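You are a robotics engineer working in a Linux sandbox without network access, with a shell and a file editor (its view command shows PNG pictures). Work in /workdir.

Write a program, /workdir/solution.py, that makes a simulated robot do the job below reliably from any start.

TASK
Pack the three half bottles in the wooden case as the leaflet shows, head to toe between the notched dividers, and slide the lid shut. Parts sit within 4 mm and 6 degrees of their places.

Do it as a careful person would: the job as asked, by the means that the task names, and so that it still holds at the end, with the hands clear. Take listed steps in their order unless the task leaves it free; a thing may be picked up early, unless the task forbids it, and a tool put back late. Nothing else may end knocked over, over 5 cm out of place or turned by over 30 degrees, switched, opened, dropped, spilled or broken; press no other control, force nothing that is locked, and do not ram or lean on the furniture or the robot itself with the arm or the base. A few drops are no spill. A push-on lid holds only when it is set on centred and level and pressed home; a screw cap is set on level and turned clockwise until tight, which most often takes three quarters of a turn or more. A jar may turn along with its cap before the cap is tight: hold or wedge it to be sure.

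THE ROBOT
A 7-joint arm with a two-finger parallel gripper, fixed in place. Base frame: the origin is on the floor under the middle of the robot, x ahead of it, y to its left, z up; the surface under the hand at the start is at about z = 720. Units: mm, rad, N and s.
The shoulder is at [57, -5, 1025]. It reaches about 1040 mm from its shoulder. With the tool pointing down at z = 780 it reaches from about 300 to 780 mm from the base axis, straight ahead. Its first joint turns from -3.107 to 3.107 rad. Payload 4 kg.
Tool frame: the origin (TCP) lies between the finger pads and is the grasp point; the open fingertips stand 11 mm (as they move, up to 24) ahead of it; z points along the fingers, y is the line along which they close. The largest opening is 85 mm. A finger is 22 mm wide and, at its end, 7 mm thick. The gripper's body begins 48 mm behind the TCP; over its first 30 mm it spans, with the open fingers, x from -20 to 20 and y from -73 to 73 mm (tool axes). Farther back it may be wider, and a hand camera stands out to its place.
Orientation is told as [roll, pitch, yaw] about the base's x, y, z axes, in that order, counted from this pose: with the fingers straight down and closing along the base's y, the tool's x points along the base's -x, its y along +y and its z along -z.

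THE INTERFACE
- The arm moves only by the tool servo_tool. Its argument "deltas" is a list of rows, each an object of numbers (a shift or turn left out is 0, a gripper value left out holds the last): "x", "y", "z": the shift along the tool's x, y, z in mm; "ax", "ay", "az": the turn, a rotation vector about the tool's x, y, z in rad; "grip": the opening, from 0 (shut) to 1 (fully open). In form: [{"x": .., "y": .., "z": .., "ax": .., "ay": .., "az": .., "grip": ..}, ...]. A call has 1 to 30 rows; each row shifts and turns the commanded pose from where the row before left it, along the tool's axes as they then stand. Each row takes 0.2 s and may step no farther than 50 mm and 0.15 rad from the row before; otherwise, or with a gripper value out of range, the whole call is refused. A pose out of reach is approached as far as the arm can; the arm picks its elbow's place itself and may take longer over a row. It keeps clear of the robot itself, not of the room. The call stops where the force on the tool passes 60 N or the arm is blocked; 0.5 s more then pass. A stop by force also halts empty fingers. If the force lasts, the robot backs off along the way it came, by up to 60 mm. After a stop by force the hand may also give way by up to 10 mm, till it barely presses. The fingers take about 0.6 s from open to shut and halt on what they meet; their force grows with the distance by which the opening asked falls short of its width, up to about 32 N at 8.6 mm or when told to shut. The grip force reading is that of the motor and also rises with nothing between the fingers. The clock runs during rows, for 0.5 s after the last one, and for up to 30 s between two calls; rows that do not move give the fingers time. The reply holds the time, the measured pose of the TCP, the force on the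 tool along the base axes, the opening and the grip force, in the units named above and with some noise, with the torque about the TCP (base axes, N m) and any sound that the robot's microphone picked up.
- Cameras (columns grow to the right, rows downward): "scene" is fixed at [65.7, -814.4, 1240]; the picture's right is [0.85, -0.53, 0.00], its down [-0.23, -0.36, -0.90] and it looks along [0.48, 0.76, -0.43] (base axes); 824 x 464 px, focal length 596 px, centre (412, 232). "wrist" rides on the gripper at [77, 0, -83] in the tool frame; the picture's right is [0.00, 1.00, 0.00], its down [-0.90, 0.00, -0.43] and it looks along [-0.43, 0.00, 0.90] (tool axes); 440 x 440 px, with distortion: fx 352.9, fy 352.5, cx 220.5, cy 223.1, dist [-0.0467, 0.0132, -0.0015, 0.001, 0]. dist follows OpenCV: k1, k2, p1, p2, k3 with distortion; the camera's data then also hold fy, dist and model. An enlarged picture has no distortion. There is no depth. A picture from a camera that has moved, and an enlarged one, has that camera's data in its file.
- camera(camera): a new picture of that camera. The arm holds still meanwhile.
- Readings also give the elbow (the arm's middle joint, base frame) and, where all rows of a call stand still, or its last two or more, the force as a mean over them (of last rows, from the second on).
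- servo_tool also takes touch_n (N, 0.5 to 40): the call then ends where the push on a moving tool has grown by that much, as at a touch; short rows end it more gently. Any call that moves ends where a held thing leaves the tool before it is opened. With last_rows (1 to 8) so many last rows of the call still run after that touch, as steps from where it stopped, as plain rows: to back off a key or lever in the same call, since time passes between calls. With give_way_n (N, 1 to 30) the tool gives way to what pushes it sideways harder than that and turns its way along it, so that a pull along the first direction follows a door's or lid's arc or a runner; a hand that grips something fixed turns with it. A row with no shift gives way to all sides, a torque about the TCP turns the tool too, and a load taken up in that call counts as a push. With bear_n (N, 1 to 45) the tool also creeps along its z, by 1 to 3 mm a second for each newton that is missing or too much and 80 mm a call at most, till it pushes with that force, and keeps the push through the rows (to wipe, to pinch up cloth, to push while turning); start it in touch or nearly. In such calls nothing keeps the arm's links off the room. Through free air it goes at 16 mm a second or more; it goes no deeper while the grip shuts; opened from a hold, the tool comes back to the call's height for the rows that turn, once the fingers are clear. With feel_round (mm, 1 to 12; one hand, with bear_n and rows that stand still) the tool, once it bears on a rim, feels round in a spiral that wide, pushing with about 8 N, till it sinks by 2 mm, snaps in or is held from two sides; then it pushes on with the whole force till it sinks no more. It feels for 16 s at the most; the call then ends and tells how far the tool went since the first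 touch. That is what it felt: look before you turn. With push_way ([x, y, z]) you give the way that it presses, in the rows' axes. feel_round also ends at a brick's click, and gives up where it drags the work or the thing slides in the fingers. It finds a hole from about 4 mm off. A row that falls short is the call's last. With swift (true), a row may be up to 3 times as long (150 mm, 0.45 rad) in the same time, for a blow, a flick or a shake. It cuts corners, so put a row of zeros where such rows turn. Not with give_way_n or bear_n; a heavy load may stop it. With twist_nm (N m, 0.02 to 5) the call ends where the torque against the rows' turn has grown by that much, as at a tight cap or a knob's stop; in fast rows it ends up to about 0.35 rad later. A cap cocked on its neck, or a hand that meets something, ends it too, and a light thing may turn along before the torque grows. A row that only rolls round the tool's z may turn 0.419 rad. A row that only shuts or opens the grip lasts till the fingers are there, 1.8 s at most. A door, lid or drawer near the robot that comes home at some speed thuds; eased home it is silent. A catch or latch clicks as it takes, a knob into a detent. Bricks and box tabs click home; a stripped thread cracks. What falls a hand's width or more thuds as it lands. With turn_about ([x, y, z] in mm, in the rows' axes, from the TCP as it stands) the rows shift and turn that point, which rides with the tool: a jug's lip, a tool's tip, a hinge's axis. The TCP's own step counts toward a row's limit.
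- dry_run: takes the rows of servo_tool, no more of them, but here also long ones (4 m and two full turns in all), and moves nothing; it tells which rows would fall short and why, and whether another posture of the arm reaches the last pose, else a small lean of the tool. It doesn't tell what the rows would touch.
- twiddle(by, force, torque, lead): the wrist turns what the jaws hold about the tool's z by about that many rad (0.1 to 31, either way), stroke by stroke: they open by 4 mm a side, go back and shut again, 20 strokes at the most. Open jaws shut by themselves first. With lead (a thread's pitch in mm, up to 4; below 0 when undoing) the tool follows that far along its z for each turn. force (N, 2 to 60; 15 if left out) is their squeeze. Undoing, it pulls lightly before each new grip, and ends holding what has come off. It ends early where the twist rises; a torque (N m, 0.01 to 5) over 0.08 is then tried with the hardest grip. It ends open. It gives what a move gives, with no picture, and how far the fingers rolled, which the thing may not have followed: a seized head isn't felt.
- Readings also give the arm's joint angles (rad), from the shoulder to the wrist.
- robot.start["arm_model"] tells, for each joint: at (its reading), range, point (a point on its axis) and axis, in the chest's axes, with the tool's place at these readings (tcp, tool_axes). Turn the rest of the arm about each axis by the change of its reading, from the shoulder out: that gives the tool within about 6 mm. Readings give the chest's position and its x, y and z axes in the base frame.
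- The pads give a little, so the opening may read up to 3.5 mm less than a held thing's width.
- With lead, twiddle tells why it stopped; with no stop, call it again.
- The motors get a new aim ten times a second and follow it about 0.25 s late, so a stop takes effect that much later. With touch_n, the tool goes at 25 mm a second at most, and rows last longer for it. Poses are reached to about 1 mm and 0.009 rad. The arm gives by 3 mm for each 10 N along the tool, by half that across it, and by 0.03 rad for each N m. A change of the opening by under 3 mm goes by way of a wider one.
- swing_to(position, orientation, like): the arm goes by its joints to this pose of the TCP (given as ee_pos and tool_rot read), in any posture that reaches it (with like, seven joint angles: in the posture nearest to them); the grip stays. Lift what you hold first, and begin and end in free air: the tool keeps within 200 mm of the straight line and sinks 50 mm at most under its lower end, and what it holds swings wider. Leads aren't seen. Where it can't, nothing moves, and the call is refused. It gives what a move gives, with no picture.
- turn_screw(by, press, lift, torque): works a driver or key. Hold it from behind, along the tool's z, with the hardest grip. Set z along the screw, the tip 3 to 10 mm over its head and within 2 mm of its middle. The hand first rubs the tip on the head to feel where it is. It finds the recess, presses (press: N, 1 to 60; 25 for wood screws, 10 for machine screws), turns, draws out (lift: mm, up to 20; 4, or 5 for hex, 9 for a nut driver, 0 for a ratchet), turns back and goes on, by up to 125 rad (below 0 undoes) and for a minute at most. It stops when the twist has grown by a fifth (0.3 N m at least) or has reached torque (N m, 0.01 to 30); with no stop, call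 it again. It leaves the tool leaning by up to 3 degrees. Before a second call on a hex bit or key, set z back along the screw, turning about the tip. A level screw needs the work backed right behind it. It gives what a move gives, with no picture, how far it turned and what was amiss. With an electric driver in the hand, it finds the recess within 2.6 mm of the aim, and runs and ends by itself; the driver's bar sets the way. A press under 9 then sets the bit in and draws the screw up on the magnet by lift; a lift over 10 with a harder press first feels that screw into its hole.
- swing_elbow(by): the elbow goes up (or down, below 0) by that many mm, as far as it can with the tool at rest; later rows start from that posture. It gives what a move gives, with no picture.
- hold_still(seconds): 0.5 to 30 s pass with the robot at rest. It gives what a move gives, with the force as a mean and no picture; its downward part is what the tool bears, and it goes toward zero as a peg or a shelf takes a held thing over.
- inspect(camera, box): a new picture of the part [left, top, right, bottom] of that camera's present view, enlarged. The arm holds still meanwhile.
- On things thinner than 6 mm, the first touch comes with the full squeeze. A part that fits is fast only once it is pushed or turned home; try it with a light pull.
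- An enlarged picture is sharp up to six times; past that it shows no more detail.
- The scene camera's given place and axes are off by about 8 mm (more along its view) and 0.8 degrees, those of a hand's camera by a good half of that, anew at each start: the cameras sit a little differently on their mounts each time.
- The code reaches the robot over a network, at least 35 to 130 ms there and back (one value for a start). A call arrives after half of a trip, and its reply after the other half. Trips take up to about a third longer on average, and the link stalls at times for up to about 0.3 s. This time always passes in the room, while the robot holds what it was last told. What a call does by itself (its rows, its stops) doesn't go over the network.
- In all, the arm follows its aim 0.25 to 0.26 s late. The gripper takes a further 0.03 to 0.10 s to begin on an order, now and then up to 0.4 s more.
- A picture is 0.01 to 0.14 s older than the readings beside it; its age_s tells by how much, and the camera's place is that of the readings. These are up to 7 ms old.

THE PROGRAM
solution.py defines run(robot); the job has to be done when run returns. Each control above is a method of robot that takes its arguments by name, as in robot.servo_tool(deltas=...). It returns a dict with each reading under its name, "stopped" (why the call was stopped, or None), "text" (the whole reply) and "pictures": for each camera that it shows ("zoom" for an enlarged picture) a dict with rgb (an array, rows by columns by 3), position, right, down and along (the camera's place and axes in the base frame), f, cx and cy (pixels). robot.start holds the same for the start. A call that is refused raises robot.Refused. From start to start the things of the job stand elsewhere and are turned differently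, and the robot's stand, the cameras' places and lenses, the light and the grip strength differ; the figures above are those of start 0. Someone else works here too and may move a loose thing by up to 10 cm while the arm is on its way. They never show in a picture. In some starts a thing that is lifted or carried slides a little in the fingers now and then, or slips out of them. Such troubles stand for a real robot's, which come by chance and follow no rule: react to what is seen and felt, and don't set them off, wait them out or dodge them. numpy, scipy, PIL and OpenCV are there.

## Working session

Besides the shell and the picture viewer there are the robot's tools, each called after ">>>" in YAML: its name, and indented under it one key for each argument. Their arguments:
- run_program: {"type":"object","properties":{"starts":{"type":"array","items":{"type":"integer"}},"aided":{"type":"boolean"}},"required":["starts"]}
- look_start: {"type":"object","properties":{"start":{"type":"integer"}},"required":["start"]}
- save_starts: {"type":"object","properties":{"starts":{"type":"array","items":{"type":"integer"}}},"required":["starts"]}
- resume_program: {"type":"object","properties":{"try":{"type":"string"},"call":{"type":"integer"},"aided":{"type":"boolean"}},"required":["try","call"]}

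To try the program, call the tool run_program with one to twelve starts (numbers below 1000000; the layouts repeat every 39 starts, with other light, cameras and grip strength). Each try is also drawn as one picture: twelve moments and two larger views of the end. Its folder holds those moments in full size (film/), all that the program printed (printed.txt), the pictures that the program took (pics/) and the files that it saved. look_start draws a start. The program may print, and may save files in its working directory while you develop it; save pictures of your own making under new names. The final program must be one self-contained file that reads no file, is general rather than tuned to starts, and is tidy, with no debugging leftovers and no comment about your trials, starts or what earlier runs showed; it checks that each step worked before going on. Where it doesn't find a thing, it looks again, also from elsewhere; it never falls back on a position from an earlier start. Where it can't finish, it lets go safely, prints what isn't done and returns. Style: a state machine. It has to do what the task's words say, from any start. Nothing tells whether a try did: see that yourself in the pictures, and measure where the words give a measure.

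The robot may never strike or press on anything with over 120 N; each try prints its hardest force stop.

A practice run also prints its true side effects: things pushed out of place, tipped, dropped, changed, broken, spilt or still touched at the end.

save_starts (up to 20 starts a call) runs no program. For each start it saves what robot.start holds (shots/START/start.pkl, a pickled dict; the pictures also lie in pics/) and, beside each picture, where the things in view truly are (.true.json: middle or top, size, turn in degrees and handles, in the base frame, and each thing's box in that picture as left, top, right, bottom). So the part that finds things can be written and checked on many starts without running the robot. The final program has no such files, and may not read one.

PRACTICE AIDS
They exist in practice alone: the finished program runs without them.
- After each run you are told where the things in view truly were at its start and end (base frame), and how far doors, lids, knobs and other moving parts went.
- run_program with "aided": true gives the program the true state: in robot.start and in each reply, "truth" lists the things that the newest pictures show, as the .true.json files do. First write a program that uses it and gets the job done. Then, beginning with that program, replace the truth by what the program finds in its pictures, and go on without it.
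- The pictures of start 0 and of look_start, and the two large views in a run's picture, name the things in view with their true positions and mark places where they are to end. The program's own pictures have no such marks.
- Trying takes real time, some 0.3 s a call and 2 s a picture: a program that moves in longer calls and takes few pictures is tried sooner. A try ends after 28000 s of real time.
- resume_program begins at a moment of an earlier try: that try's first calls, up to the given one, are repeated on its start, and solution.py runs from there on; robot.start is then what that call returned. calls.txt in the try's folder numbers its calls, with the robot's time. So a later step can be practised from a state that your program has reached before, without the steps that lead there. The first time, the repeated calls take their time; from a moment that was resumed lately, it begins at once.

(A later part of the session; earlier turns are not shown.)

View /tmp/a.png

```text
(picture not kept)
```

```bash
cd /workdir; cat src/c_vision.py
```

```text
# ---------------------------------------------------------------- pictures

class Shot:
    """A picture of the wrist camera, with the camera's place as the robot tells it."""

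    def __init__(self, picture):
        self.rgb = picture["rgb"].astype(np.float32)
        self.told = pose(picture["position"])
        axes = np.c_[picture["right"], picture["down"], picture["along"]]
        self.told[:3, :3] = Rotation.from_matrix(axes).as_matrix()
        self.tool = self.told @ inverse(CAMERA_ON_TOOL)
        self.focal = np.array([picture["f"], picture.get("fy", picture["f"])])
        self.centre = np.array([picture["cx"], picture["cy"]]) - 0.5
        self.dist = picture.get("dist", np.zeros(5))
        self.layers = {}

    def project(self, local):
        """The pixels of points given in the camera's frame."""
        depth = np.maximum(local[..., 2], 1.0)
        x, y = np.clip(local[..., 0] / depth, -2, 2), np.clip(local[..., 1] / depth, -2, 2)
        k1, k2, p1, p2, k3 = self.dist
        r2 = x * x + y * y
        gain = 1 + r2 * (k1 + r2 * (k2 + r2 * k3))
        u = x * gain + 2 * p1 * x * y + p2 * (r2 + 2 * x * x)
        v = y * gain + p1 * (r2 + 2 * y * y) + 2 * p2 * x * y
        return np.stack([u, v], -1) * self.focal + self.centre

    def inside(self, pixels, margin=3):
        height, width = self.rgb.shape[:2]
        u, v = pixels[..., 0], pixels[..., 1]
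        return (u > margin) & (v > margin) & (u < width - 1 - margin) & (v < height - 1 - margin)

    def layer(self, name):
        """The picture as one value for each pixel that is high on a kind of surface, or as colour."""
        if name not in self.layers:
            root = 16 * np.sqrt(cv2.GaussianBlur(self.rgb, (0, 0), 0.6) + 4)
            red, green, blue = root[..., 0], root[..., 1], root[..., 2]
            if name == "pale":
                image = (0.6 * red + 0.7 * green - 0.3 * blue)[..., None]
            elif name == "dark":
                image = np.dstack([1.8 * red - 0.9 * green - 0.7 * blue, 0.4 * (red + green + blue)])
            else:
                image = np.dstack([(red + green + blue) / 3, red - green, 0.5 * (red + green) - blue])
            self.layers[name] = image
        return self.layers[name]


def sample(image, pixels):
    """An image's channels at pixels of any shape."""
    where = [pixels[..., 1], pixels[..., 0]]
    return np.stack([ndimage.map_coordinates(image[..., k], where, order=1, mode="nearest")
                     for k in range(image.shape[2])], -1)


def behind_boxes(eye, points, boxes):
    """Which points the boxes (pairs of corners) hide from the eye."""
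    hidden = np.zeros(points.shape[:-1], bool)
    ray = points - eye
    ray = np.where(np.abs(ray) < 1e-6, 1e-6, ray)
    end = 1 - 1.0 / np.linalg.norm(ray, axis=-1)
    for low, high in boxes:
        first, second = (np.asarray(low) - eye) / ray, (np.asarray(high) - eye) / ray
        enter, leave = np.minimum(first, second).max(-1), np.maximum(first, second).min(-1)
        hidden |= (enter < leave) & (enter < end) & (leave > 0)
    return hidden


def finger_boxes(opening):
    """Boxes in the tool's frame that enclose the fingers and their links."""
    half, tip = opening / 2, tip_reach(opening)
    boxes = []
    for low, high in (((-13, half - 2, tip - 40), (13, half + 14, tip + 2)),
                      ((-21, half - 3, -90), (21, half + 35, tip - 36))):
        boxes += [(low, high), ((low[0], -high[1], low[2]), (high[0], -low[1], high[2]))]
    return boxes


# ---------------------------------------------------------------- what the parts look like

def edge(start, end, inward, spacing=5.0):
    """Points along a straight edge: rows of place, direction and the way onto its lit face."""
    start, end = np.array(start, float), np.array(end, float)
    count = max(1, round(norm(end - start) / spacing))
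    places = start + np.outer((np.arange(count) + 0.5) / count, end - start)
    direction = (end - start) / norm(end - start)
    return np.c_[places, np.tile(direction, (count, 1)), np.tile(inward, (count, 1))]


def shrunk(low, high, by=0.3):
    return np.array(low, float) + by, np.array(high, float) - by


class Solid:
    """Boxes (pairs of corners) that the hand has to keep out of."""

    def __init__(self, solids):
        self.solids = solids

    def distances(self, points):
        """How far each of the points keeps from them."""
        return np.min([np.linalg.norm(points - np.clip(points, low, high), axis=1) for low, high in self.solids], axis=0)

    def distance(self, points):
        return self.distances(points).min()


class Shape(Solid):
    """A part's sharp edges, and the boxes by which it hides things."""

    layer = "pale"
    symmetry = 1
    posture = np.eye(4)
    plane = lowest = 0.0

    def __init__(self, edges, boxes, solids=None):
        super().__init__(solids or boxes)
        self.points, self.boxes = np.vstack(edges), boxes

    def edges(self, eye):
        return self.points[~behind_boxes(eye, self.points[:, :3], self.boxes)]

    def outline(self):
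        """The edges by which the part is searched for: those that lie in one level plane in its posture."""
        return self.points[np.abs(self.points[:, 2] - self.plane) < 1.0]


class CaseShape(Shape):
    plane = CASE_RIM

    def __init__(self):
        a, b, top, low = CASE_HALF_X, CASE_HALF_Y, CASE_RIM, GROOVE_LOW
        inner_a, inner_b = a - WALL, b - WALL
        edges = [edge((-a, -b, top), (-a, b, top), X),
                 edge((-inner_a, 3 - inner_b, top), (-inner_a, inner_b - 3, top), -X),
                 edge((a, 3 - inner_b, low), (a, inner_b - 3, low), -X),
                 edge((inner_a, 3 - inner_b, low), (inner_a, inner_b - 3, low), X)]
        boxes = [shrunk((-a, -b, 0), (-inner_a, b, top)), shrunk((inner_a, -b, 0), (a, b, low))]
        solids = [*boxes, ((-a, -b, 0), (a, b, CASE_FLOOR)), ((-a, -b, 0), (a, -inner_b, top)),
                  ((-a, inner_b, 0), (a, b, top))]
        for s in (-1, 1):
            edges.append(edge((2 - a, s * b, top), (a - 2, s * b, top), -s * Y))
            edges.append(edge((a, s * (SLOT_BACK + 1), top), (a, s * (b - 1), top), -X, 2.0))
            for start, end in ((3 - inner_a, -SLOT_X - 8), (8 - SLOT_X, SLOT_X - 8), (SLOT_X + 8, inner_a)):
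                edges.append(edge((start, s * inner_b, top), (end, s * inner_b, top), s * Y))
            for slot in (-SLOT_X, SLOT_X):
                edges.append(edge((slot - 3, s * SLOT_BACK, top), (slot + 3, s * SLOT_BACK, top), s * Y, 2.0))
            boxes.append(shrunk((-a, min(s * b, s * SLOT_BACK), 0), (a, max(s * b, s * SLOT_BACK), top)))
        super().__init__(edges, boxes, solids)


def arc(centre, radius, first, second, angles, inward):
    """Points on a circle in the plane of two directions, as rows like those of an edge."""
    cos, sin = np.cos(angles)[:, None], np.sin(angles)[:, None]
    return np.c_[centre + radius * (cos * first + sin * second), cos * second - sin * first,
                 np.tile(inward, (len(angles), 1))]


class DividerShape(Shape):
    """A standing divider: dark ones have two wide notches, pale ones have one."""

    symmetry = 2
    plane = lowest = DIVIDER_HALF_HEIGHT

    def __init__(self, layer, notches_up):
        self.layer, self.notches_up = layer, notches_up
        outer, middle = (BODY_NOTCH, NECK_NOTCH) if layer == "dark" else (NECK_NOTCH, BODY_NOTCH)
        self.notches = [(-NOTCH_PITCH, outer), (0.0, middle), (NOTCH_PITCH, outer)]
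        self.land = (middle + NOTCH_PITCH - outer) / 2
        end, half, top = DIVIDER_HALF_LENGTH - 0.3, DIVIDER_HALF_THICK, DIVIDER_HALF_HEIGHT
        stops = [-end, *(x + s * r for x, r in self.notches for s in (-1, 1) if notches_up), end]
        edges = []
        for start, stop in zip(stops[::2], stops[1::2]):
            edges += [edge((start + 2, s * half, top), (stop - 2, s * half, top), -s * Y, 4.0) for s in (-1, 1)]
            edges += [edge((x, -2.5, top), (x, 2.5, top), s * X, 1.0) for x, s in ((start, 1), (stop, -1))]
        if notches_up:
            edges += [arc(np.array([x, s * half, top]), r, -Z, X, np.linspace(-0.9, 0.9, round(r / 2.5)), -s * Y)
                      for x, r in self.notches for s in (-1, 1)]
        super().__init__(edges, [shrunk((-end, -half, -top), (end, half, -11.5 if notches_up else top))],
                         [((-end, -half, -top), (end, half, top))])


class FallenDividerShape(Shape):
    """A divider in any pose: the outlines of both its faces. It is searched for tipped over by an angle."""

    layer = "colour"

    def __init__(self, standing, tipped):
        self.posture = turned(X, tipped)
        self.plane = DIVIDER_HALF_THICK * math.sin(tipped)
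        self.lowest = self.plane + DIVIDER_HALF_HEIGHT * abs(math.cos(tipped))
        end, half, top = DIVIDER_HALF_LENGTH - 0.5, DIVIDER_HALF_THICK, DIVIDER_HALF_HEIGHT
        up = Z if standing.notches_up else -Z
        stops = [-end, *(x + s * r for x, r in standing.notches for s in (-1, 1)), end]
        edges = []
        for face in (half * Y, -half * Y):
            edges.append(edge(face - top * up - (end - 4) * X, face - top * up + (end - 4) * X, up, 8.0))
            edges += [edge(face + s * end * X - 15 * up, face + s * end * X + 15 * up, -s * X) for s in (-1, 1)]
            edges += [edge(face + top * up + (start + 2) * X, face + top * up + (stop - 2) * X, -up)
                      for start, stop in zip(stops[::2], stops[1::2])]
            for x, radius in standing.notches:
                centre = face + top * up + x * X
                edges.append(arc(centre, radius, -up, X, np.linspace(-1.35, 1.35, round(radius / 2)), up))
                edges[-1][:, 6:] = (edges[-1][:, :3] - centre) / radius
        super().__init__(edges, standing.boxes, standing.solids)

    def edges(self, eye):
        toward = eye - self.points[:, :3]
        toward /= np.linalg.norm(toward, axis=1, keepdims=True)
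        on_face = toward[:, 1] * np.sign(self.points[:, 1]) > 0.2
        on_rim = (toward * self.points[:, 6:]).sum(1) < -0.35
        return self.points[on_face | on_rim]

    def outline(self):
        rows = self.points[self.points[:, 1] > 0]
        return (rows.reshape(-1, 3) @ self.posture[:3, :3].T).reshape(-1, 9)


class LidShape(Shape):
    plane = LID_THICK

    def __init__(self):
        a, b, top = LID_HALF_X, LID_HALF_Y, LID_THICK
        inner, half = a - BATTEN_WIDTH, BATTEN_HALF_LENGTH
        edges = [edge((-a, 6 - b, top), (-a, b - 6, top), X),
                 edge((a, 2 - half, BATTEN_TOP), (a, half - 2, BATTEN_TOP), -X),
                 edge((inner, 2 - half, BATTEN_TOP), (inner, half - 2, BATTEN_TOP), X)]
        for s in (-1, 1):
            edges.append(edge((10 - a, s * b, top), (inner - 5, s * b, top), -s * Y))
            edges.append(edge((inner + 2, s * half, BATTEN_TOP), (a - 2, s * half, BATTEN_TOP), -s * Y, 3.0))
        super().__init__(edges, [shrunk((-a, -b, 0), (a, b, top)), shrunk((inner, -half, 0), (a, half, BATTEN_TOP))])

    def outline(self):
        rows = self.points[self.points[:, 6] <= 0]
        return np.vstack([rows, self.points[self.points[:, 0] == -LID_HALF_X]])


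class BottleShape(Shape):
    """A lying bottle: its silhouette, and the rims of its label and its capsule."""

    layer = "colour"
    PROFILE = np.array([(-113, 30), (26, 30), (33, 28.8), (40, 26.2), (46, 22.5), (52, 18), (57, 15.3),
                        (64, 14.3), (117, 14.6)])
    LABEL, CAPSULE = (-70.8, 9.0), (65.0, 119.5)
    lowest = BOTTLE_RADIUS

    def __init__(self):
        super().__init__([self.outline()], [((-120, -25, -25), (35, 25, 25)), ((35, -13, -13), (120, 13, 13))],
                         [((-120, -30, -30), (35, 30, 30)), ((35, -15, -15), (120, 15, 15))])

    def distance(self, points):
        points = points[np.argsort(np.hypot(points[:, 1], points[:, 2]) + np.maximum(np.abs(points[:, 0]) - 120, 0))[:200]]
        x, radial = points[:, :1], np.hypot(points[:, 1:2], points[:, 2:])
        stations = np.linspace(-BOTTLE_HALF_LENGTH, BOTTLE_HALF_LENGTH, 81)
        return np.hypot(x - stations, np.maximum(radial - np.interp(stations, *self.PROFILE.T), 0)).min()

    def edges(self, eye):
        distance = math.hypot(eye[1], eye[2])
        toward = np.array([0, eye[1], eye[2]]) / distance
        across = np.cross(X, toward)
        x = np.r_[np.arange(-112, 28, 5.0), np.arange(30, 64, 5.0), np.arange(68, 117, 2.5)]
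        radius = np.interp(x, *self.PROFILE.T)
        slope = (np.interp(x + 2, *self.PROFILE.T) - np.interp(x - 2, *self.PROFILE.T)) / 4
        cos = np.clip((radius + slope * (eye[0] - x)) / distance, -0.9, 0.9)[:, None]
        rows = []
        for s in (-1, 1):
            outward = cos * toward + s * np.sqrt(1 - cos ** 2) * across
            rows.append(np.c_[x[:, None] * X + radius[:, None] * outward, X + slope[:, None] * outward, -outward])
        for x, radius, count in [*((x, BOTTLE_RADIUS, 16) for x in self.LABEL), (self.CAPSULE[0], 14.4, 10)]:
            rows.append(arc(x * X, radius, toward, across, np.linspace(-0.9, 0.9, count), X))
        tip_side = toward if eye[0] < BOTTLE_HALF_LENGTH else -toward
        rows.append(arc(self.CAPSULE[1] * X, 13.7, tip_side, across, np.linspace(-0.8, 0.8, 8), X))
        return np.vstack(rows)

    def outline(self):
        return self.edges(np.array([0, 0, 1e4]))


# ---------------------------------------------------------------- finding and fitting

LEVEL = (0, 1, 5)
UPRIGHT = (0, 1, 2, 5)
FREE = (0, 1, 2, 3, 4, 5)


class Fit:
    """A part's pose, how many of its edge points are in view, and the share of them that bears the pose out.

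    The weakest share counts only the edges that hold the pose in its least supported direction.
    """

    def __init__(self, place, seen, share=0.0, weakest=0.0):
        self.pose, self.seen, self.share, self.weakest = place, seen, share, weakest

    @property
    def merit(self):
        return math.sqrt(self.seen) * (0.7 * self.share + 0.3 * self.weakest - 0.5)


class Vision:
    """Finds the parts in wrist pictures, and learns how the camera really sits on the hand."""

    def __init__(self):
        self.mount = np.eye(4)
        self.wood = np.ones(3)  # the case's colour, against which others are told apart in any light

    def camera(self, shot):
        return shot.told @ self.mount

    def pixels(self, shot, points):
        return shot.project(carried(inverse(self.camera(shot)), points))

    def in_view(self, shot, points, others=()):
        """Which points are in the picture and hidden neither by the fingers nor by other parts."""
        eye = self.camera(shot)[:3, 3]
        clear = shot.inside(self.pixels(shot, points))
        for boxes, place in [(finger_boxes(shot.opening), shot.tool), *others]:
            back = inverse(place)
            clear &= ~behind_boxes(carried(back, eye), carried(back, points), boxes)
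        return clear

    def match_edges(self, shot, shape, place, reach, others=()):
        """For each edge point in view: the nearest fitting edge in the picture, within reach (mm)."""
        eye = carried(inverse(place), self.camera(shot)[:3, 3])
        rows = shape.edges(eye)
        rows = rows[self.in_view(shot, carried(place, rows[:, :3]), others)]
        if not len(rows):
            return rows[:, :3], np.zeros((0, 2)), np.zeros((0, 2)), np.zeros(0), np.zeros(0)
        at, ahead, within = (self.pixels(shot, carried(place, rows[:, :3] + offset))
                             for offset in (0, 0.5 * rows[:, 3:6], 0.5 * rows[:, 6:9]))
        along = (ahead - at) / np.maximum(np.linalg.norm(ahead - at, axis=1, keepdims=True), 1e-9)
        normal = along[:, ::-1] * (1, -1)
        normal *= np.where(((within - at) * normal).sum(1) < 0, -1, 1)[:, None]
        scale = shot.focal[0] / np.linalg.norm(rows[:, :3] - eye, axis=1)
        radius = np.maximum(reach * scale, 2.0)
        steps = np.arange(-math.ceil(radius.max()) - 2, math.ceil(radius.max()) + 2.1, 0.5)
        grid = (at[:, None, None] + steps[None, :, None, None] * normal[:, None, None]
                + np.array([-1.2, 0, 1.2])[None, None, :, None] * along[:, None, None])
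        profile = sample(shot.layer(shape.layer), grid).mean(2)
        slope = 2 * ndimage.gaussian_filter1d(profile, 1.4, axis=1, order=1, mode="nearest")
        rise = np.linalg.norm(slope if shape.layer == "colour" else np.maximum(slope, 0), axis=2)
        peak = (rise >= np.roll(rise, 1, 1)) & (rise > np.roll(rise, -1, 1)) & (np.abs(steps) <= radius[:, None])
        merit = np.where(peak, np.minimum(rise, 12) * np.exp(-(steps / radius[:, None]) ** 2), 0)
        best = np.clip(merit.argmax(1), 1, len(steps) - 2)
        each = np.arange(len(rows))
        before, strength, after = (rise[each, best + k] for k in (-1, 0, 1))
        offset = steps[best] + 0.25 * (before - after) / np.minimum(before - 2 * strength + after, -1e-6)
        found = (merit.max(1) > 0) & (strength > 1.5)
        weight = np.where(found, np.clip(strength / 6, 0, 1), 0)
        return rows[:, :3], at + np.where(found, offset, 0)[:, None] * normal, normal, weight, scale

    def fit(self, shots, shape, place, freedom=LEVEL, reaches=(6, 3, 1.5, 1), others=(), calibrate=False):
        """Move a part's pose, and if asked the camera's mount, until its edges lie on the pictures'.

        The freedom names shifts along and turns about level axes that head the way the part does.
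        """
        freedom = list(freedom)
        size = np.array([1, 1, 1, 0.005, 0.005, 0.005])
        misses = weights = np.zeros(0)
        for reach in reaches:
            matches = [self.match_edges(shot, shape, place, reach, others) for shot in shots]
            weights = np.concatenate([match[3] for match in matches])
            if np.count_nonzero(weights) < 12:
                return Fit(place, len(weights))
            scales = np.concatenate([match[4] for match in matches])

            def changed(step):
                move = np.zeros(6)
                move[freedom] = step[:len(freedom)]
                move *= size
                remount = step[len(freedom):-1] * size if calibrate else np.zeros(6)
                level = pose(place[:3, 3], yaw_of(place) * Z)
                return (level @ pose(move[:3], move[3:]) @ inverse(level) @ place,
                        self.mount @ pose(remount[:3], remount[3:]))

            def miss(step):
                moved, mount = changed(step)
                return step[-1] + np.concatenate([
                    ((shot.project(carried(inverse(shot.told @ mount) @ moved, points)) - found) * normal).sum(1)
                    for shot, (points, found, normal, _, _) in zip(shots, matches)])

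            step = np.zeros(len(freedom) + 6 * calibrate + 1)
            start = miss(step)
            slopes = np.stack([(miss(1e-3 * unit) - start) / 1e-3 for unit in np.eye(len(step))], 1)
            damping = np.diag(np.r_[np.full(len(step) - 1, 0.01), 20.0])
            for tolerance in np.geomspace(1.0, 0.25, 8):
                misses = start + slopes @ step
                trust = weights / (1 + (misses / np.maximum(tolerance * reach * scales, 0.4)) ** 2) ** 2
                step = -np.linalg.solve(slopes.T @ (trust[:, None] * slopes) + damping, slopes.T @ (trust * start))
            misses = miss(step)
            place, self.mount = changed(step)
        good = (weights > 0) & (np.abs(misses) < np.maximum(0.7 * scales, 0.9))
        holds = slopes[:, [k for k, axis in enumerate(freedom) if axis < 2]] ** 2
        return Fit(place, len(good), good.mean(), min(good @ holds / (holds.sum(0) + 1), default=1.0))

    def edge_field(self, shots, layer, points):
        """Over level grids of points: how strongly, and which way, edges run there in all the pictures."""
        field, cover = np.zeros(points.shape[:-1], np.complex64), np.zeros(points.shape[:-1], np.float32)
        for shot, (level, grid) in itertools.product(shots, enumerate(points)):
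            flat = sample(shot.layer(layer), self.pixels(shot, grid))
            slope = (ndimage.gaussian_filter(flat, (0.8, 0.8, 0), order=(0, 1, 0))
                     + 1j * ndimage.gaussian_filter(flat, (0.8, 0.8, 0), order=(1, 0, 0)))
            slope, noise = ((slope ** 2).sum(2), 12) if layer == "colour" else (slope[..., 0], 4)
            weight = ndimage.binary_erosion(self.in_view(shot, grid), iterations=2)
            field[level] += weight * slope / (np.abs(slope) + noise)
            cover[level] += weight
        return ndimage.gaussian_filter(field / np.maximum(cover, 1 if len(points) == 1 else 2), (0, 0.6, 0.6))

    def search(self, shots, shape, height, count, around=None, spread=math.pi):
        """Poses at which the pictures look most like the shape, best first.

        They are level and at the height; or they lie around a given pose, from that height up, tilted and
        turned against that pose by no more than a spread.
        """
        yaws = np.arange(0, 2 * math.pi / shape.symmetry, 0.048 if around is None else 0.06)
        if around is None:
            eyes = np.array([self.camera(shot)[:2, 3] for shot in shots])
            low, high, cell, levels, tilts = eyes.min(0) - 420, eyes.max(0) + 420, (2.5, 2.5, 8), 1, [0.0]
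        else:
            low, high, cell, levels = around[:2, 3] - 250, around[:2, 3] + 250, (3.2, 3.2, 8), 20
            yaws = yaws[np.abs(wrapped(2 * (yaws - yaw_of(around)))) <= 2 * spread]
            tilts = [tilt for tilt in np.arange(-5, 6) * 0.14 if abs(tilt) <= spread]
        size = [levels, *(fft.next_fast_len(int(n)) for n in (high - low)[::-1] / cell[0])]
        points = np.stack(np.indices(size)[::-1], -1) * cell + np.r_[low, height + shape.plane]
        spectrum = fft.fftn(self.edge_field(shots, shape.layer, points))
        outline = shape.outline()
        places = outline[:, :3] - shape.plane * Z
        normals = 1j * (outline[:, 3] + 1j * outline[:, 4])
        normals *= np.sign(normals.real * outline[:, 6] + normals.imag * outline[:, 7]) / np.abs(normals)
        peaks = []
        for yaw, tilt in itertools.product(yaws, tilts):
            turn = turned(Z, yaw) @ turned(Y, tilt)
            template = np.zeros(size, np.complex64)
            cells = np.round(carried(turn, places) / cell).astype(int)[:, ::-1] % size
            np.add.at(template, tuple(cells.T), (normals * np.exp(1j * yaw)) ** (2 if shape.layer == "colour" else 1))
            score = fft.ifftn(spectrum * np.conj(fft.fftn(template))).real / len(places)
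            lowest = int(110 * abs(math.sin(tilt)) / cell[2])
            best = np.ascontiguousarray(score[lowest:].max(0))
            tops = (best >= cv2.dilate(best, np.ones((9, 9), np.uint8))) & (best > max(0.1, 0.5 * best.max()))
            for row, column in np.argwhere(tops):
                middle = points[lowest + score[lowest:, row, column].argmax(), row, column] - shape.plane * turn[:3, 2]
                peaks.append((best[row, column], middle, yaw, turn))
        chosen = []
        for _, middle, yaw, turn in sorted(peaks, key=lambda peak: -peak[0]):
            if all(norm((middle - other[:3, 3]) * (1, 1, 0.5)) > 12
                   or abs(wrapped(shape.symmetry * (yaw - yaw_of(other)))) > 0.4 for other in chosen):
                chosen.append(shifted(turn, middle))
                if len(chosen) == count:
                    break
        return [place @ shape.posture for place in chosen]

    def colour(self, shots, place, points):
        """The median colour at points of a part, divided by the wood's; None where too few of them are in view."""
        points = carried(place, points)
        colours = np.vstack([sample(shot.rgb, self.pixels(shot, points[self.in_view(shot, points)])) for shot in shots])
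        return (np.median(colours, axis=0) + 1) / self.wood if len(colours) >= 8 else None
```

```bash
cd /workdir; grep -c "does not enter" runs/02[0-6]*/printed.txt | grep -v ":0"; grep -h "entered at" runs/02[2-6]*/dbg.txt | sort | uniq -c; cat runs/027_start197/pics/458_wrist.json; echo; sed -n 60,90p dev/lib.py; diff <(sed -n '/def slide_lid/,/def set_aside/p' src_022/g_machine.py) <(sed -n '/def slide_lid/,/def set_aside/p' src/g_machine.py); sed -n '/def into_grooves/,/^$/p' src/f_plan.py
```

```text
runs/025_start2/printed.txt:2
      5     entered at 5.0
      8     entered at 6.5
      5     entered at 8.0
      3     entered at 9.5
{"position": [675.8, 106.6, 1133.8], "right": [-0.0073, -1.0, -0.0009], "down": [-0.9954, 0.0072, 0.096], "along": [-0.0959, 0.0016, -0.9954], "f": 352.9, "cx": 220.5, "cy": 223.1, "fy": 352.5, "dist": [-0.0467, 0.0132, -0.0015, 0.001, 0], "model": "radial", "age_s": 0.035}
def scene_at(run,i):
    d=pickle.load(open([f for n,_,f in states_of(run) if n<=i][-1],'rb'))
    sc=Scene();sc.case=d['case'];sc.vision.mount=d['mount']
    for p,e in zip(sc.parts,d['parts']): p.__dict__.update(e)
    return sc,(sc.parts[d['part']] if d['part'] is not None else None),d
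11c11
<             if arm.opening > arm.held_width + 0.3:
---
>             if arm.is_pried:
14c14
<             if arm.feel(at(-12, 11), 3, 4.0):
---
>             if arm.feel(at(-12, 12.5), 3, 4.0):
16c16,17
<             for height in np.arange(11, -3, -1.5):
---
>             heights = np.r_[12.5, np.arange(9.5, -3, -1.5)]
>             for height in heights:
22a24,26
>             if height == heights[0]:
>                 arm.feel(at(-12, height), 20)
>                 raise Setback("the case's sides are not to be felt")
    def into_grooves(self):
        seat = self.scene.seat(self.part)
        return self.cheapest(Way(0, grasp, self.part.pose, seat @ grasp.tool, State.SLIDE_LID, 275 * seat[:3, 0] + 40 * Z)
                             for grasp in self.part.grasps())
```

```bash
cd /workdir; python3 - <<'E'
for r,a,b in ((224,360,412),(224,444,492),(203,386,436),(203,469,520),(203,580,630),(203,689,719),(227,357,410),(227,446,496),(227,529,563),(222,360,400),(222,426,459)):
    L=[l.split() for l in open('runs/027_start%d/calls.txt'%r) if l[0].isdigit()]
    t={int(l[0]):float(l[1]) for l in L}
    print(r,a,' '.join('%.1f'%(t[i]-t[i-1]) for i in range(a+1,b)))
E
n=$(grep -n "does not enter" runs/025_start2/dbg.txt | head -1 | cut -d: -f1); sed -n "$((n-95)),$((n))p" runs/025_start2/dbg.txt | grep -v settle | cut -c1-190
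```

```text
224 360 4.5 0.8 0.8 3.0 1.3 2.0 2.6 6.6 5.1 2.2 2.6 0.9 0.7 2.1 1.2 0.7 2.0 1.2 0.7 2.9 1.5 0.8 3.3 1.7 0.8 3.2 1.7 0.8 0.8 2.9 1.5 0.8 0.8 1.9 1.1 0.8 0.7 0.8 0.8 0.8 1.9 1.1 0.8 0.8 2.0 1.2 0.8 1.9 1.2 5.2 6.8
224 444 4.5 0.8 2.8 1.2 2.0 2.5 6.6 6.6 2.2 1.4 1.5 0.8 2.0 1.2 0.7 2.1 1.1 0.8 2.8 1.6 0.7 3.4 2.0 0.8 3.5 1.9 0.8 2.1 1.1 0.8 2.0 1.1 0.8 2.0 1.2 0.8 2.0 1.1 0.8 0.8 1.9 1.2 5.2 6.7 3.5 1.4 6.6
203 386 4.4 0.8 0.9 3.0 1.2 2.0 2.6 2.2 2.2 2.7 0.9 2.5 1.4 0.8 0.8 3.7 2.0 0.9 0.8 2.1 1.2 0.9 0.8 1.9 1.2 0.9 2.0 1.0 0.8 0.8 2.3 1.2 0.8 2.2 1.2 0.8 0.8 0.8 2.5 1.4 0.8 0.8 2.5 1.4 0.8 2.5 1.4 5.5 3.4
203 469 4.5 0.8 0.9 3.0 1.2 2.0 2.2 3.6 2.2 2.7 1.0 0.8 0.8 2.5 1.2 0.8 2.4 1.2 0.9 2.5 1.2 0.8 0.8 0.8 0.8 0.8 2.1 1.3 0.8 2.2 1.2 0.8 0.9 2.3 1.2 0.8 2.4 1.2 0.8 2.3 1.2 0.8 2.3 1.2 0.8 0.8 2.3 1.2 5.4 3.4
203 580 4.6 0.8 2.8 1.2 2.0 2.2 3.8 2.3 2.6 1.0 0.8 2.3 1.2 0.8 0.7 2.2 1.2 0.8 2.2 1.2 2.2 1.3 0.8 0.8 2.1 1.3 0.8 0.8 2.3 1.3 0.8 2.2 1.2 0.8 2.2 1.3 0.8 0.8 2.2 1.2 0.8 0.8 2.3 1.2 5.5 3.4 0.8 1.4 3.8
203 689 4.6 0.8 3.0 1.3 2.0 2.2 3.8 2.3 2.6 0.9 0.8 2.0 1.3 0.8 0.7 2.2 1.2 0.8 4.4 4.0 3.2 4.8 5.2 3.8 1.2 1.6 2.0 1.4 2.6
227 357 4.6 0.8 2.8 1.2 2.0 2.7 2.4 2.4 2.6 1.0 0.8 2.1 1.2 0.9 0.8 0.9 2.0 1.2 0.8 0.9 2.0 1.2 0.8 0.8 2.1 1.2 0.8 0.8 0.8 0.9 2.0 1.2 0.8 0.9 2.1 1.2 0.8 2.2 1.2 0.8 0.9 2.2 1.2 0.9 0.8 2.0 1.2 0.8 0.8 0.8 0.8 1.8
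227 446 4.5 0.8 3.1 1.1 2.0 2.3 3.7 2.3 2.6 0.9 0.8 1.9 1.2 0.8 2.0 1.2 0.8 0.8 0.8 2.1 1.2 0.8 0.8 0.9 2.0 1.0 0.8 2.0 1.1 0.8 2.0 1.0 0.8 2.0 1.0 0.8 0.8 0.8 2.2 1.2 0.8 2.3 1.2 0.8 1.0 2.2 1.2 5.6 3.4
227 529 4.6 0.8 3.0 1.4 2.0 2.2 3.6 2.2 2.7 0.9 2.7 1.6 0.8 0.8 0.8 2.3 1.2 0.8 0.8 2.5 1.2 0.8 4.5 4.0 3.2 4.8 5.4 3.3 1.3 1.8 2.0 1.4 2.7
222 360 4.6 0.8 3.0 1.1 2.0 2.6 2.0 2.1 2.6 0.9 2.1 1.1 0.8 2.0 1.2 2.0 1.2 0.7 2.1 1.1 0.8 2.0 1.2 0.8 2.0 1.1 1.9 1.2 0.7 0.8 0.8 2.1 1.2 2.1 1.2 2.0 1.2 5.4 3.4
222 426 4.6 2.8 1.2 2.1 2.2 3.8 2.2 2.5 0.9 0.8 2.1 1.1 0.8 0.8 1.7 1.2 0.8 0.7 2.2 1.1 0.8 4.2 4.2 3.2 4.5 5.2 3.6 0.9 1.6 2.0 1.5 2.6
    fit lid [ 684.5 -243.7  744.6] yaw -96.73 tilt [-0.3  0. ] share 1.00/970 wk 0.99 d [ 0. -0.  4.] [-0.  0. -0.]
    fit lid [ 684.5 -243.7  744.6] yaw -96.73 tilt [-0.3  0. ] share 1.00/970 wk 0.99 d [ 0. -0. -4.] [-0.  0. -0.]
    fit lid [ 684.5 -243.7  744.6] yaw -96.73 tilt [-0.3  0. ] share 1.00/970 wk 0.99 d [0. 0. 0.] [14.3 -0.   0. ]
    fit lid [ 683.7 -243.7  743.6] yaw -96.76 tilt [-0.5 17.8] share 0.27/972 wk 0.32 d [ 0.1 -1.  -0.7] [ 3.7  0.2 -0.1]
    fit lid [ 678.6 -243.   744.5] yaw -96.76 tilt [-0.4 -0.1] share 0.59/968 wk 0.02 d [ 0.  -1.9 -0.1] [-0.1  0.  -0. ]
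    fit lid [ 684.5 -243.7  744.6] yaw -96.73 tilt [-0.3  0. ] share 1.00/970 wk 0.99 d [ 0. -4. -0.] [-0.  0. -0.]
    fit lid [ 684.5 -243.7  744.6] yaw -96.73 tilt [-0.3  0. ] share 1.00/970 wk 0.99 d [ 0. -0.  4.] [-0.  0. -0.]
    fit lid [ 684.5 -243.7  744.6] yaw -96.73 tilt [-0.3  0. ] share 1.00/970 wk 0.99 d [ 0. -0. -4.] [-0.  0. -0.]
    fit lid [ 684.5 -243.7  744.6] yaw -96.73 tilt [-0.3  0. ] share 1.00/970 wk 0.99 d [0. 0. 0.] [14.3 -0.   0. ]
    fit lid [ 683.7 -243.7  743.6] yaw -96.76 tilt [-0.5 17.8] share 0.27/972 wk 0.32 d [ 0.1 -1.  -0.7] [ 3.7  0.2 -0.1]
    fit lid [ 735.5 -249.8  744.3] yaw -96.78 tilt [-0.4 -0.2] share 0.55/932 wk 0.12 d [ 0.  -1.3 -0. ] [ 0.1 -0.   0. ]
    fit lid [ 745.8 -251.   744.3] yaw -96.79 tilt [-0.4 -0.2] share 0.50/914 wk 0.05 d [-0.   1.1  0. ] [ 0.1 -0.   0. ]
    fit lid [ 740.8 -250.4  744.3] yaw -96.80 tilt [-0.4 -0.3] share 0.65/921 wk 0.47 d [0. 0. 4.] [-0.  0. -0.]
    fit lid [ 740.8 -250.4  744.3] yaw -96.80 tilt [-0.4 -0.3] share 0.65/921 wk 0.47 d [-0. -0. -4.] [ 0. -0.  0.]
    fit lid [ 741.9 -250.6  741.4] yaw -96.81 tilt [ -0.5 -12.9] share 0.24/947 wk 0.14 d [ 0.1  1.9 -2.6] [1.6 0.1 0. ]
    fit lid [ 740.7 -250.4  744.3] yaw -96.79 tilt [-0.4 -0.3] share 0.64/921 wk 0.47 d [-0. -0.  0.] [-14.3  -0.    0. ]
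    fit lid [ 735.5 -249.8  744.3] yaw -96.78 tilt [-0.4 -0.2] share 0.55/932 wk 0.12 d [ 0.  -1.3 -0. ] [ 0.1 -0.   0. ]
    fit lid [ 745.8 -251.   744.3] yaw -96.79 tilt [-0.4 -0.2] share 0.50/914 wk 0.05 d [-0.   1.1  0. ] [ 0.1 -0.   0. ]
    fit lid [ 740.8 -250.4  744.3] yaw -96.80 tilt [-0.4 -0.3] share 0.65/921 wk 0.47 d [0. 0. 4.] [-0.  0.  0.]
    fit lid [ 740.8 -250.4  744.3] yaw -96.80 tilt [-0.4 -0.3] share 0.65/921 wk 0.47 d [ 0.  0. -4.] [-0.  0.  0.]
    fit lid [ 741.9 -250.6  741.4] yaw -96.81 tilt [ -0.5 -12.9] share 0.24/947 wk 0.14 d [ 0.1  1.9 -2.6] [1.6 0.1 0. ]
    fit lid [ 740.7 -250.4  744.3] yaw -96.79 tilt [-0.4 -0.3] share 0.64/921 wk 0.47 d [ 0. -0.  0.] [-14.3  -0.    0. ]
    fit lid [ 684.3 -243.6  746. ] yaw -96.78 tilt [0. 0.] share 0.94/970 wk 0.95 d [-0.1 -0.2  0. ] [ 0.  0. -0.]
== PLAN lid call 477 t 1060.5 real 1612 cpu 196
== PICK lid call 477 t 1060.5 real 1613 cpu 196
    way SLIDE_LID cost 0.20 [122.5  -2.4  32.6] z [ 0.1  -0.01 -1.  ] [ 0.1  -0.01 -1.  ] to [685.3  45.  802.7] yaw -95.49 tilt [ 0. -0.]
      send 478 t 1093.3 [ 662.2 -363.7  886.5] [-0.007, 0.096, 3.03] F [0.5, 0.6, -0.2] T [0.0, -0.03, -0.04] w 85.4 0.0 q [-0.5  1.1  0.3  0.7 -0.3  1.4  0.6] 
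      send 479 t 1094.7 [ 662.3 -363.7  886.9] [-0.007, 0.096, 3.03] F [0.1, -0.1, -0.2] T [0.0, 0.01, 0.0] w 36.5 0.0 q [-0.5  1.1  0.3  0.7 -0.3  1.4  0.6] 
      picture, call 480
    fit lid [ 685.4 -243.9  746. ] yaw -96.74 tilt [0. 0.] share 0.95/101 wk 0.59 d [ 0.2  1.2 -0. ] [0. 0. 0.]
      send 481 t 1099.3 [ 665.7 -365.2  800.5] [0.003, 0.1, 3.023] F [-0.2, 0.9, 0.1] T [0.0, 0.03, 0.0] w 36.5 0.0 q [-0.5  1.1  0.3  0.8 -0.3  1.2  0.6] 
      send 482 t 1102.3 [ 668.2 -365.7  778.1] [0.003, 0.1, 3.023] F [0.5, -0.4, 0.5] T [0.0, -0.02, 0.01] w 36.5 0.1 q [-0.5  1.2  0.3  0.8 -0.3  1.2  0.6] 
      send 483 t 1103.7 [ 668.1 -365.5  778.5] [0.002, 0.1, 3.023] F [0.3, 0.0, -0.5] T [-0.11, 0.07, -0.01] w 16.0 35.2 q [-0.5  1.2  0.3  0.8 -0.3  1.2  0.6] 
      picture, call 484
== CARRY lid call 484 t 1103.7 real 1638 cpu 196
      send 485 t 1105.8 [ 668.2 -365.5  804.4] [0.009, 0.099, 3.023] F [0.1, -0.2, -2.4] T [-0.22, 0.06, 0.0] w 16.0 35.4 q [-0.5  1.1  0.3  0.8 -0.3  1.2  0.6] 
      send 486 t 1108.4 [ 667.6 -365.9  924.1] [-0.002, 0.101, 3.023] F [0.0, 0.0, -1.2] T [-0.2, 0.07, 0.01] w 16.0 35.1 q [-0.5  1.1  0.3  0.5 -0.3  1.5  0.5] 
== SLIDE_LID lid call 486 t 1108.4 real 1644 cpu 197
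      send 487 t 1110.4 [ 645.8 -349.5  924.5] [-0.003, 0.099, 3.042] F [0.6, -0.2, -2.0] T [-0.23, 0.0, 0.0] w 16.0 34.5 q [-0.5  1.   0.3  0.7 -0.3  1.4  0.6] 
      send 488 t 1112.6 [ 645.4 -349.6  884.3] [0.004, 0.099, 3.051] F [0.5, -1.0, -2.0] T [-0.2, 0.05, -0.02] w 16.0 35.1 q [-0.5  1.   0.3  0.8 -0.3  1.3  0.6] 
      send 489 t 1115.2 [ 644.9 -349.4  846.7] [0.004, 0.099, 3.051] F [0.3, 0.3, -2.1] T [-0.19, 0.03, 0.03] w 16.0 34.8 q [-0.5  1.   0.3  0.9 -0.3  1.2  0.6] 
      send 490 t 1116.1 [ 646.3 -341.2  849.4] [0.004, 0.099, 3.051] F [0.0, 0.5, -1.2] T [-0.22, 0.0, 0.01] w 16.0 35.1 q [-0.5  1.   0.3  0.9 -0.3  1.2  0.6] 
      send 491 t 1116.9 [ 648.  -341.3  848.1] [0.004, 0.099, 3.051] F [-0.1, -0.3, -2.2] T [-0.18, 0.0, 0.01] w 16.0 34.4 q [-0.5  1.   0.3  0.9 -0.3  1.2  0.6] 
      send 492 t 1117.7 [ 646.6 -342.   848.8] [0.004, 0.099, 3.051] F [0.3, -0.7, -1.2] T [-0.18, -0.02, 0.0] w 16.0 35.0 q [-0.5  1.   0.3  0.9 -0.3  1.2  0.6] 
      send 493 t 1120.0 [ 647.6 -335.8  848.1] [0.003, 0.102, 3.056] F [-1.1, 0.2, -2.7] T [-0.22, 0.04, 0.02] w 16.0 34.9 q [-0.4  1.   0.2  0.9 -0.3  1.2  0.6] stopped in row 9: the force 
      send 494 t 1121.4 [ 645.8 -342.6  845.8] [0.002, 0.102, 3.054] F [0.5, 0.6, -1.7] T [-0.2, 0.0, 0.01] w 16.0 35.1 q [-0.5  1.   0.2  0.9 -0.3  1.2  0.6] 
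      send 495 t 1122.2 [ 645.7 -341.4  845.8] [0.006, 0.094, 3.045] F [0.2, 0.5, -2.4] T [-0.2, 0.01, -0.01] w 16.0 34.8 q [-0.4  1.   0.3  0.9 -0.3  1.2  0.6] 
      send 496 t 1124.2 [ 646.4 -336.8  846.1] [0.003, 0.098, 3.047] F [-0.6, -0.8, -2.2] T [-0.19, 0.01, 0.04] w 16.0 34.8 q [-0.4  1.   0.3  0.9 -0.3  1.2  0.6] stopped in row 8: the force
      send 497 t 1125.3 [ 645.3 -341.9  843.5] [0.002, 0.097, 3.044] F [-0.3, -0.4, -1.8] T [-0.21, 0.02, 0.0] w 16.0 34.6 q [-0.5  1.   0.2  0.9 -0.3  1.2  0.6] 
      send 498 t 1127.5 [ 646.1 -336.8  845.3] [0.003, 0.098, 3.048] F [0.1, -0.5, -2.9] T [-0.2, -0.01, 0.05] w 16.0 34.2 q [-0.4  1.   0.2  0.9 -0.3  1.2  0.6] stopped in row 8: the force 
      send 499 t 1128.8 [ 645.5 -341.6  842.3] [0.002, 0.098, 3.046] F [0.0, -0.2, -1.7] T [-0.21, 0.0, -0.01] w 16.0 34.5 q [-0.5  1.   0.2  0.9 -0.3  1.2  0.6] 
      send 500 t 1130.9 [ 646.5 -336.8  841.9] [0.003, 0.098, 3.048] F [-0.3, -0.9, -2.5] T [-0.22, 0.03, 0.03] w 16.0 35.0 q [-0.4  1.   0.2  0.9 -0.3  1.2  0.6] stopped in row 8: the force
      send 501 t 1132.1 [ 645.4 -341.5  840.8] [0.002, 0.098, 3.044] F [0.2, -0.2, -1.9] T [-0.21, 0.01, 0.01] w 16.0 34.2 q [-0.5  1.   0.2  0.9 -0.3  1.2  0.6] 
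      send 502 t 1134.3 [ 646.5 -337.1  841.3] [0.004, 0.098, 3.047] F [-0.2, 0.9, -2.7] T [-0.24, 0.0, 0.04] w 16.0 34.5 q [-0.4  1.   0.2  0.9 -0.3  1.2  0.6] stopped in row 8: the force o
      send 503 t 1135.5 [ 646.5 -341.3  840. ] [0.002, 0.098, 3.046] F [-0.5, -0.3, -1.7] T [-0.18, 0.04, 0.01] w 16.0 34.8 q [-0.5  1.   0.2  0.9 -0.3  1.2  0.6] 
      send 504 t 1136.2 [ 646.6 -341.9  838.4] [0.002, 0.098, 3.046] F [-1.3, -0.2, -1.7] T [-0.18, 0.0, -0.01] w 16.0 34.8 q [-0.5  1.   0.2  0.9 -0.3  1.2  0.6] 
      send 505 t 1138.4 [ 647.  -336.7  840. ] [0.006, 0.098, 3.047] F [0.0, -0.3, -0.7] T [-0.21, 0.03, 0.03] w 16.0 35.3 q [-0.4  1.   0.2  0.9 -0.3  1.2  0.6] stopped in row 8: the force 
      send 506 t 1139.5 [ 645.9 -341.8  837.8] [0.002, 0.098, 3.046] F [0.6, 0.2, -1.4] T [-0.2, 0.02, 0.05] w 16.0 34.8 q [-0.5  1.   0.2  0.9 -0.3  1.2  0.6] 
      send 507 t 1141.8 [ 646.  -336.8  837.4] [0.004, 0.098, 3.047] F [0.8, 0.3, -1.8] T [-0.25, 0.03, 0.06] w 16.0 34.7 q [-0.4  1.   0.2  0.9 -0.3  1.1  0.6] stopped in row 8: the force o
      send 508 t 1142.9 [ 646.2 -341.8  837.1] [0.002, 0.098, 3.044] F [0.1, 0.0, -2.7] T [-0.21, 0.01, 0.03] w 16.0 34.5 q [-0.5  1.   0.2  0.9 -0.3  1.2  0.6] 
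      send 509 t 1143.7 [ 644.7 -340.8  835.9] [0.002, 0.098, 3.046] F [0.4, -0.4, -2.3] T [-0.21, 0.04, -0.01] w 16.0 34.7 q [-0.5  1.   0.2  0.9 -0.3  1.1  0.6] 
      send 510 t 1144.5 [ 645.7 -342.1  835. ] [0.002, 0.098, 3.046] F [0.5, 0.0, -1.9] T [-0.18, 0.02, -0.01] w 16.0 35.2 q [-0.5  1.   0.2  0.9 -0.3  1.1  0.6] 
      send 511 t 1146.7 [ 646.5 -336.7  835.8] [0.004, 0.098, 3.047] F [-0.7, -0.7, -1.7] T [-0.26, 0.07, -0.01] w 16.0 34.9 q [-0.4  1.   0.2  0.9 -0.3  1.1  0.6] stopped in row 8: the forc
      send 512 t 1147.9 [ 645.8 -341.9  835.1] [0.002, 0.098, 3.045] F [-0.5, 0.0, -2.1] T [-0.19, -0.01, 0.03] w 16.0 35.1 q [-0.5  1.   0.2  0.9 -0.3  1.2  0.6] 
      send 513 t 1148.7 [ 646.  -341.9  834.5] [0.002, 0.098, 3.045] F [0.7, 0.0, -1.9] T [-0.19, -0.02, 0.01] w 16.0 34.9 q [-0.5  1.   0.2  0.9 -0.3  1.1  0.6] 
      send 514 t 1151.0 [ 646.6 -336.6  835.3] [0.004, 0.098, 3.047] F [0.1, -0.2, -2.0] T [-0.17, 0.03, 0.1] w 16.0 34.8 q [-0.4  1.   0.2  0.9 -0.3  1.1  0.6] stopped in row 9: the force o
      send 515 t 1152.2 [ 645.7 -341.5  833.2] [0.007, 0.096, 3.047] F [0.5, -0.4, -1.8] T [-0.19, 0.02, 0.01] w 16.0 35.0 q [-0.5  1.   0.2  0.9 -0.3  1.1  0.6] 
      send 516 t 1153.2 [ 645.3 -341.2  831.8] [-0.002, 0.096, 3.047] F [0.3, 0.7, -2.7] T [-0.24, 0.02, 0.03] w 16.0 34.6 q [-0.5  1.   0.2  0.9 -0.3  1.1  0.6] 
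      send 517 t 1154.0 [ 647.6 -341.5  832.6] [-0.002, 0.098, 3.047] F [-0.8, 0.0, -1.9] T [-0.18, 0.03, -0.02] w 16.0 34.6 q [-0.5  1.   0.2  0.9 -0.3  1.1  0.6] 
      send 518 t 1154.8 [ 645.9 -341.8  832.6] [-0.002, 0.098, 3.047] F [-0.2, -0.6, -0.8] T [-0.19, 0.05, -0.01] w 16.0 34.8 q [-0.5  1.   0.2  0.9 -0.3  1.1  0.6] 
      send 519 t 1157.0 [ 646.3 -336.9  833.9] [0.002, 0.097, 3.047] F [-0.1, -1.6, -2.4] T [-0.28, 0.06, -0.09] w 16.0 34.7 q [-0.4  1.   0.2  0.9 -0.3  1.1  0.6] stopped in row 9: the forc
      send 520 t 1158.2 [ 645.8 -341.6  831.9] [0.004, 0.097, 3.047] F [-0.5, 0.4, -0.8] T [-0.16, -0.02, 0.0] w 16.0 35.3 q [-0.5  1.   0.2  0.9 -0.3  1.1  0.6] 
!! it does not enter the grooves
```

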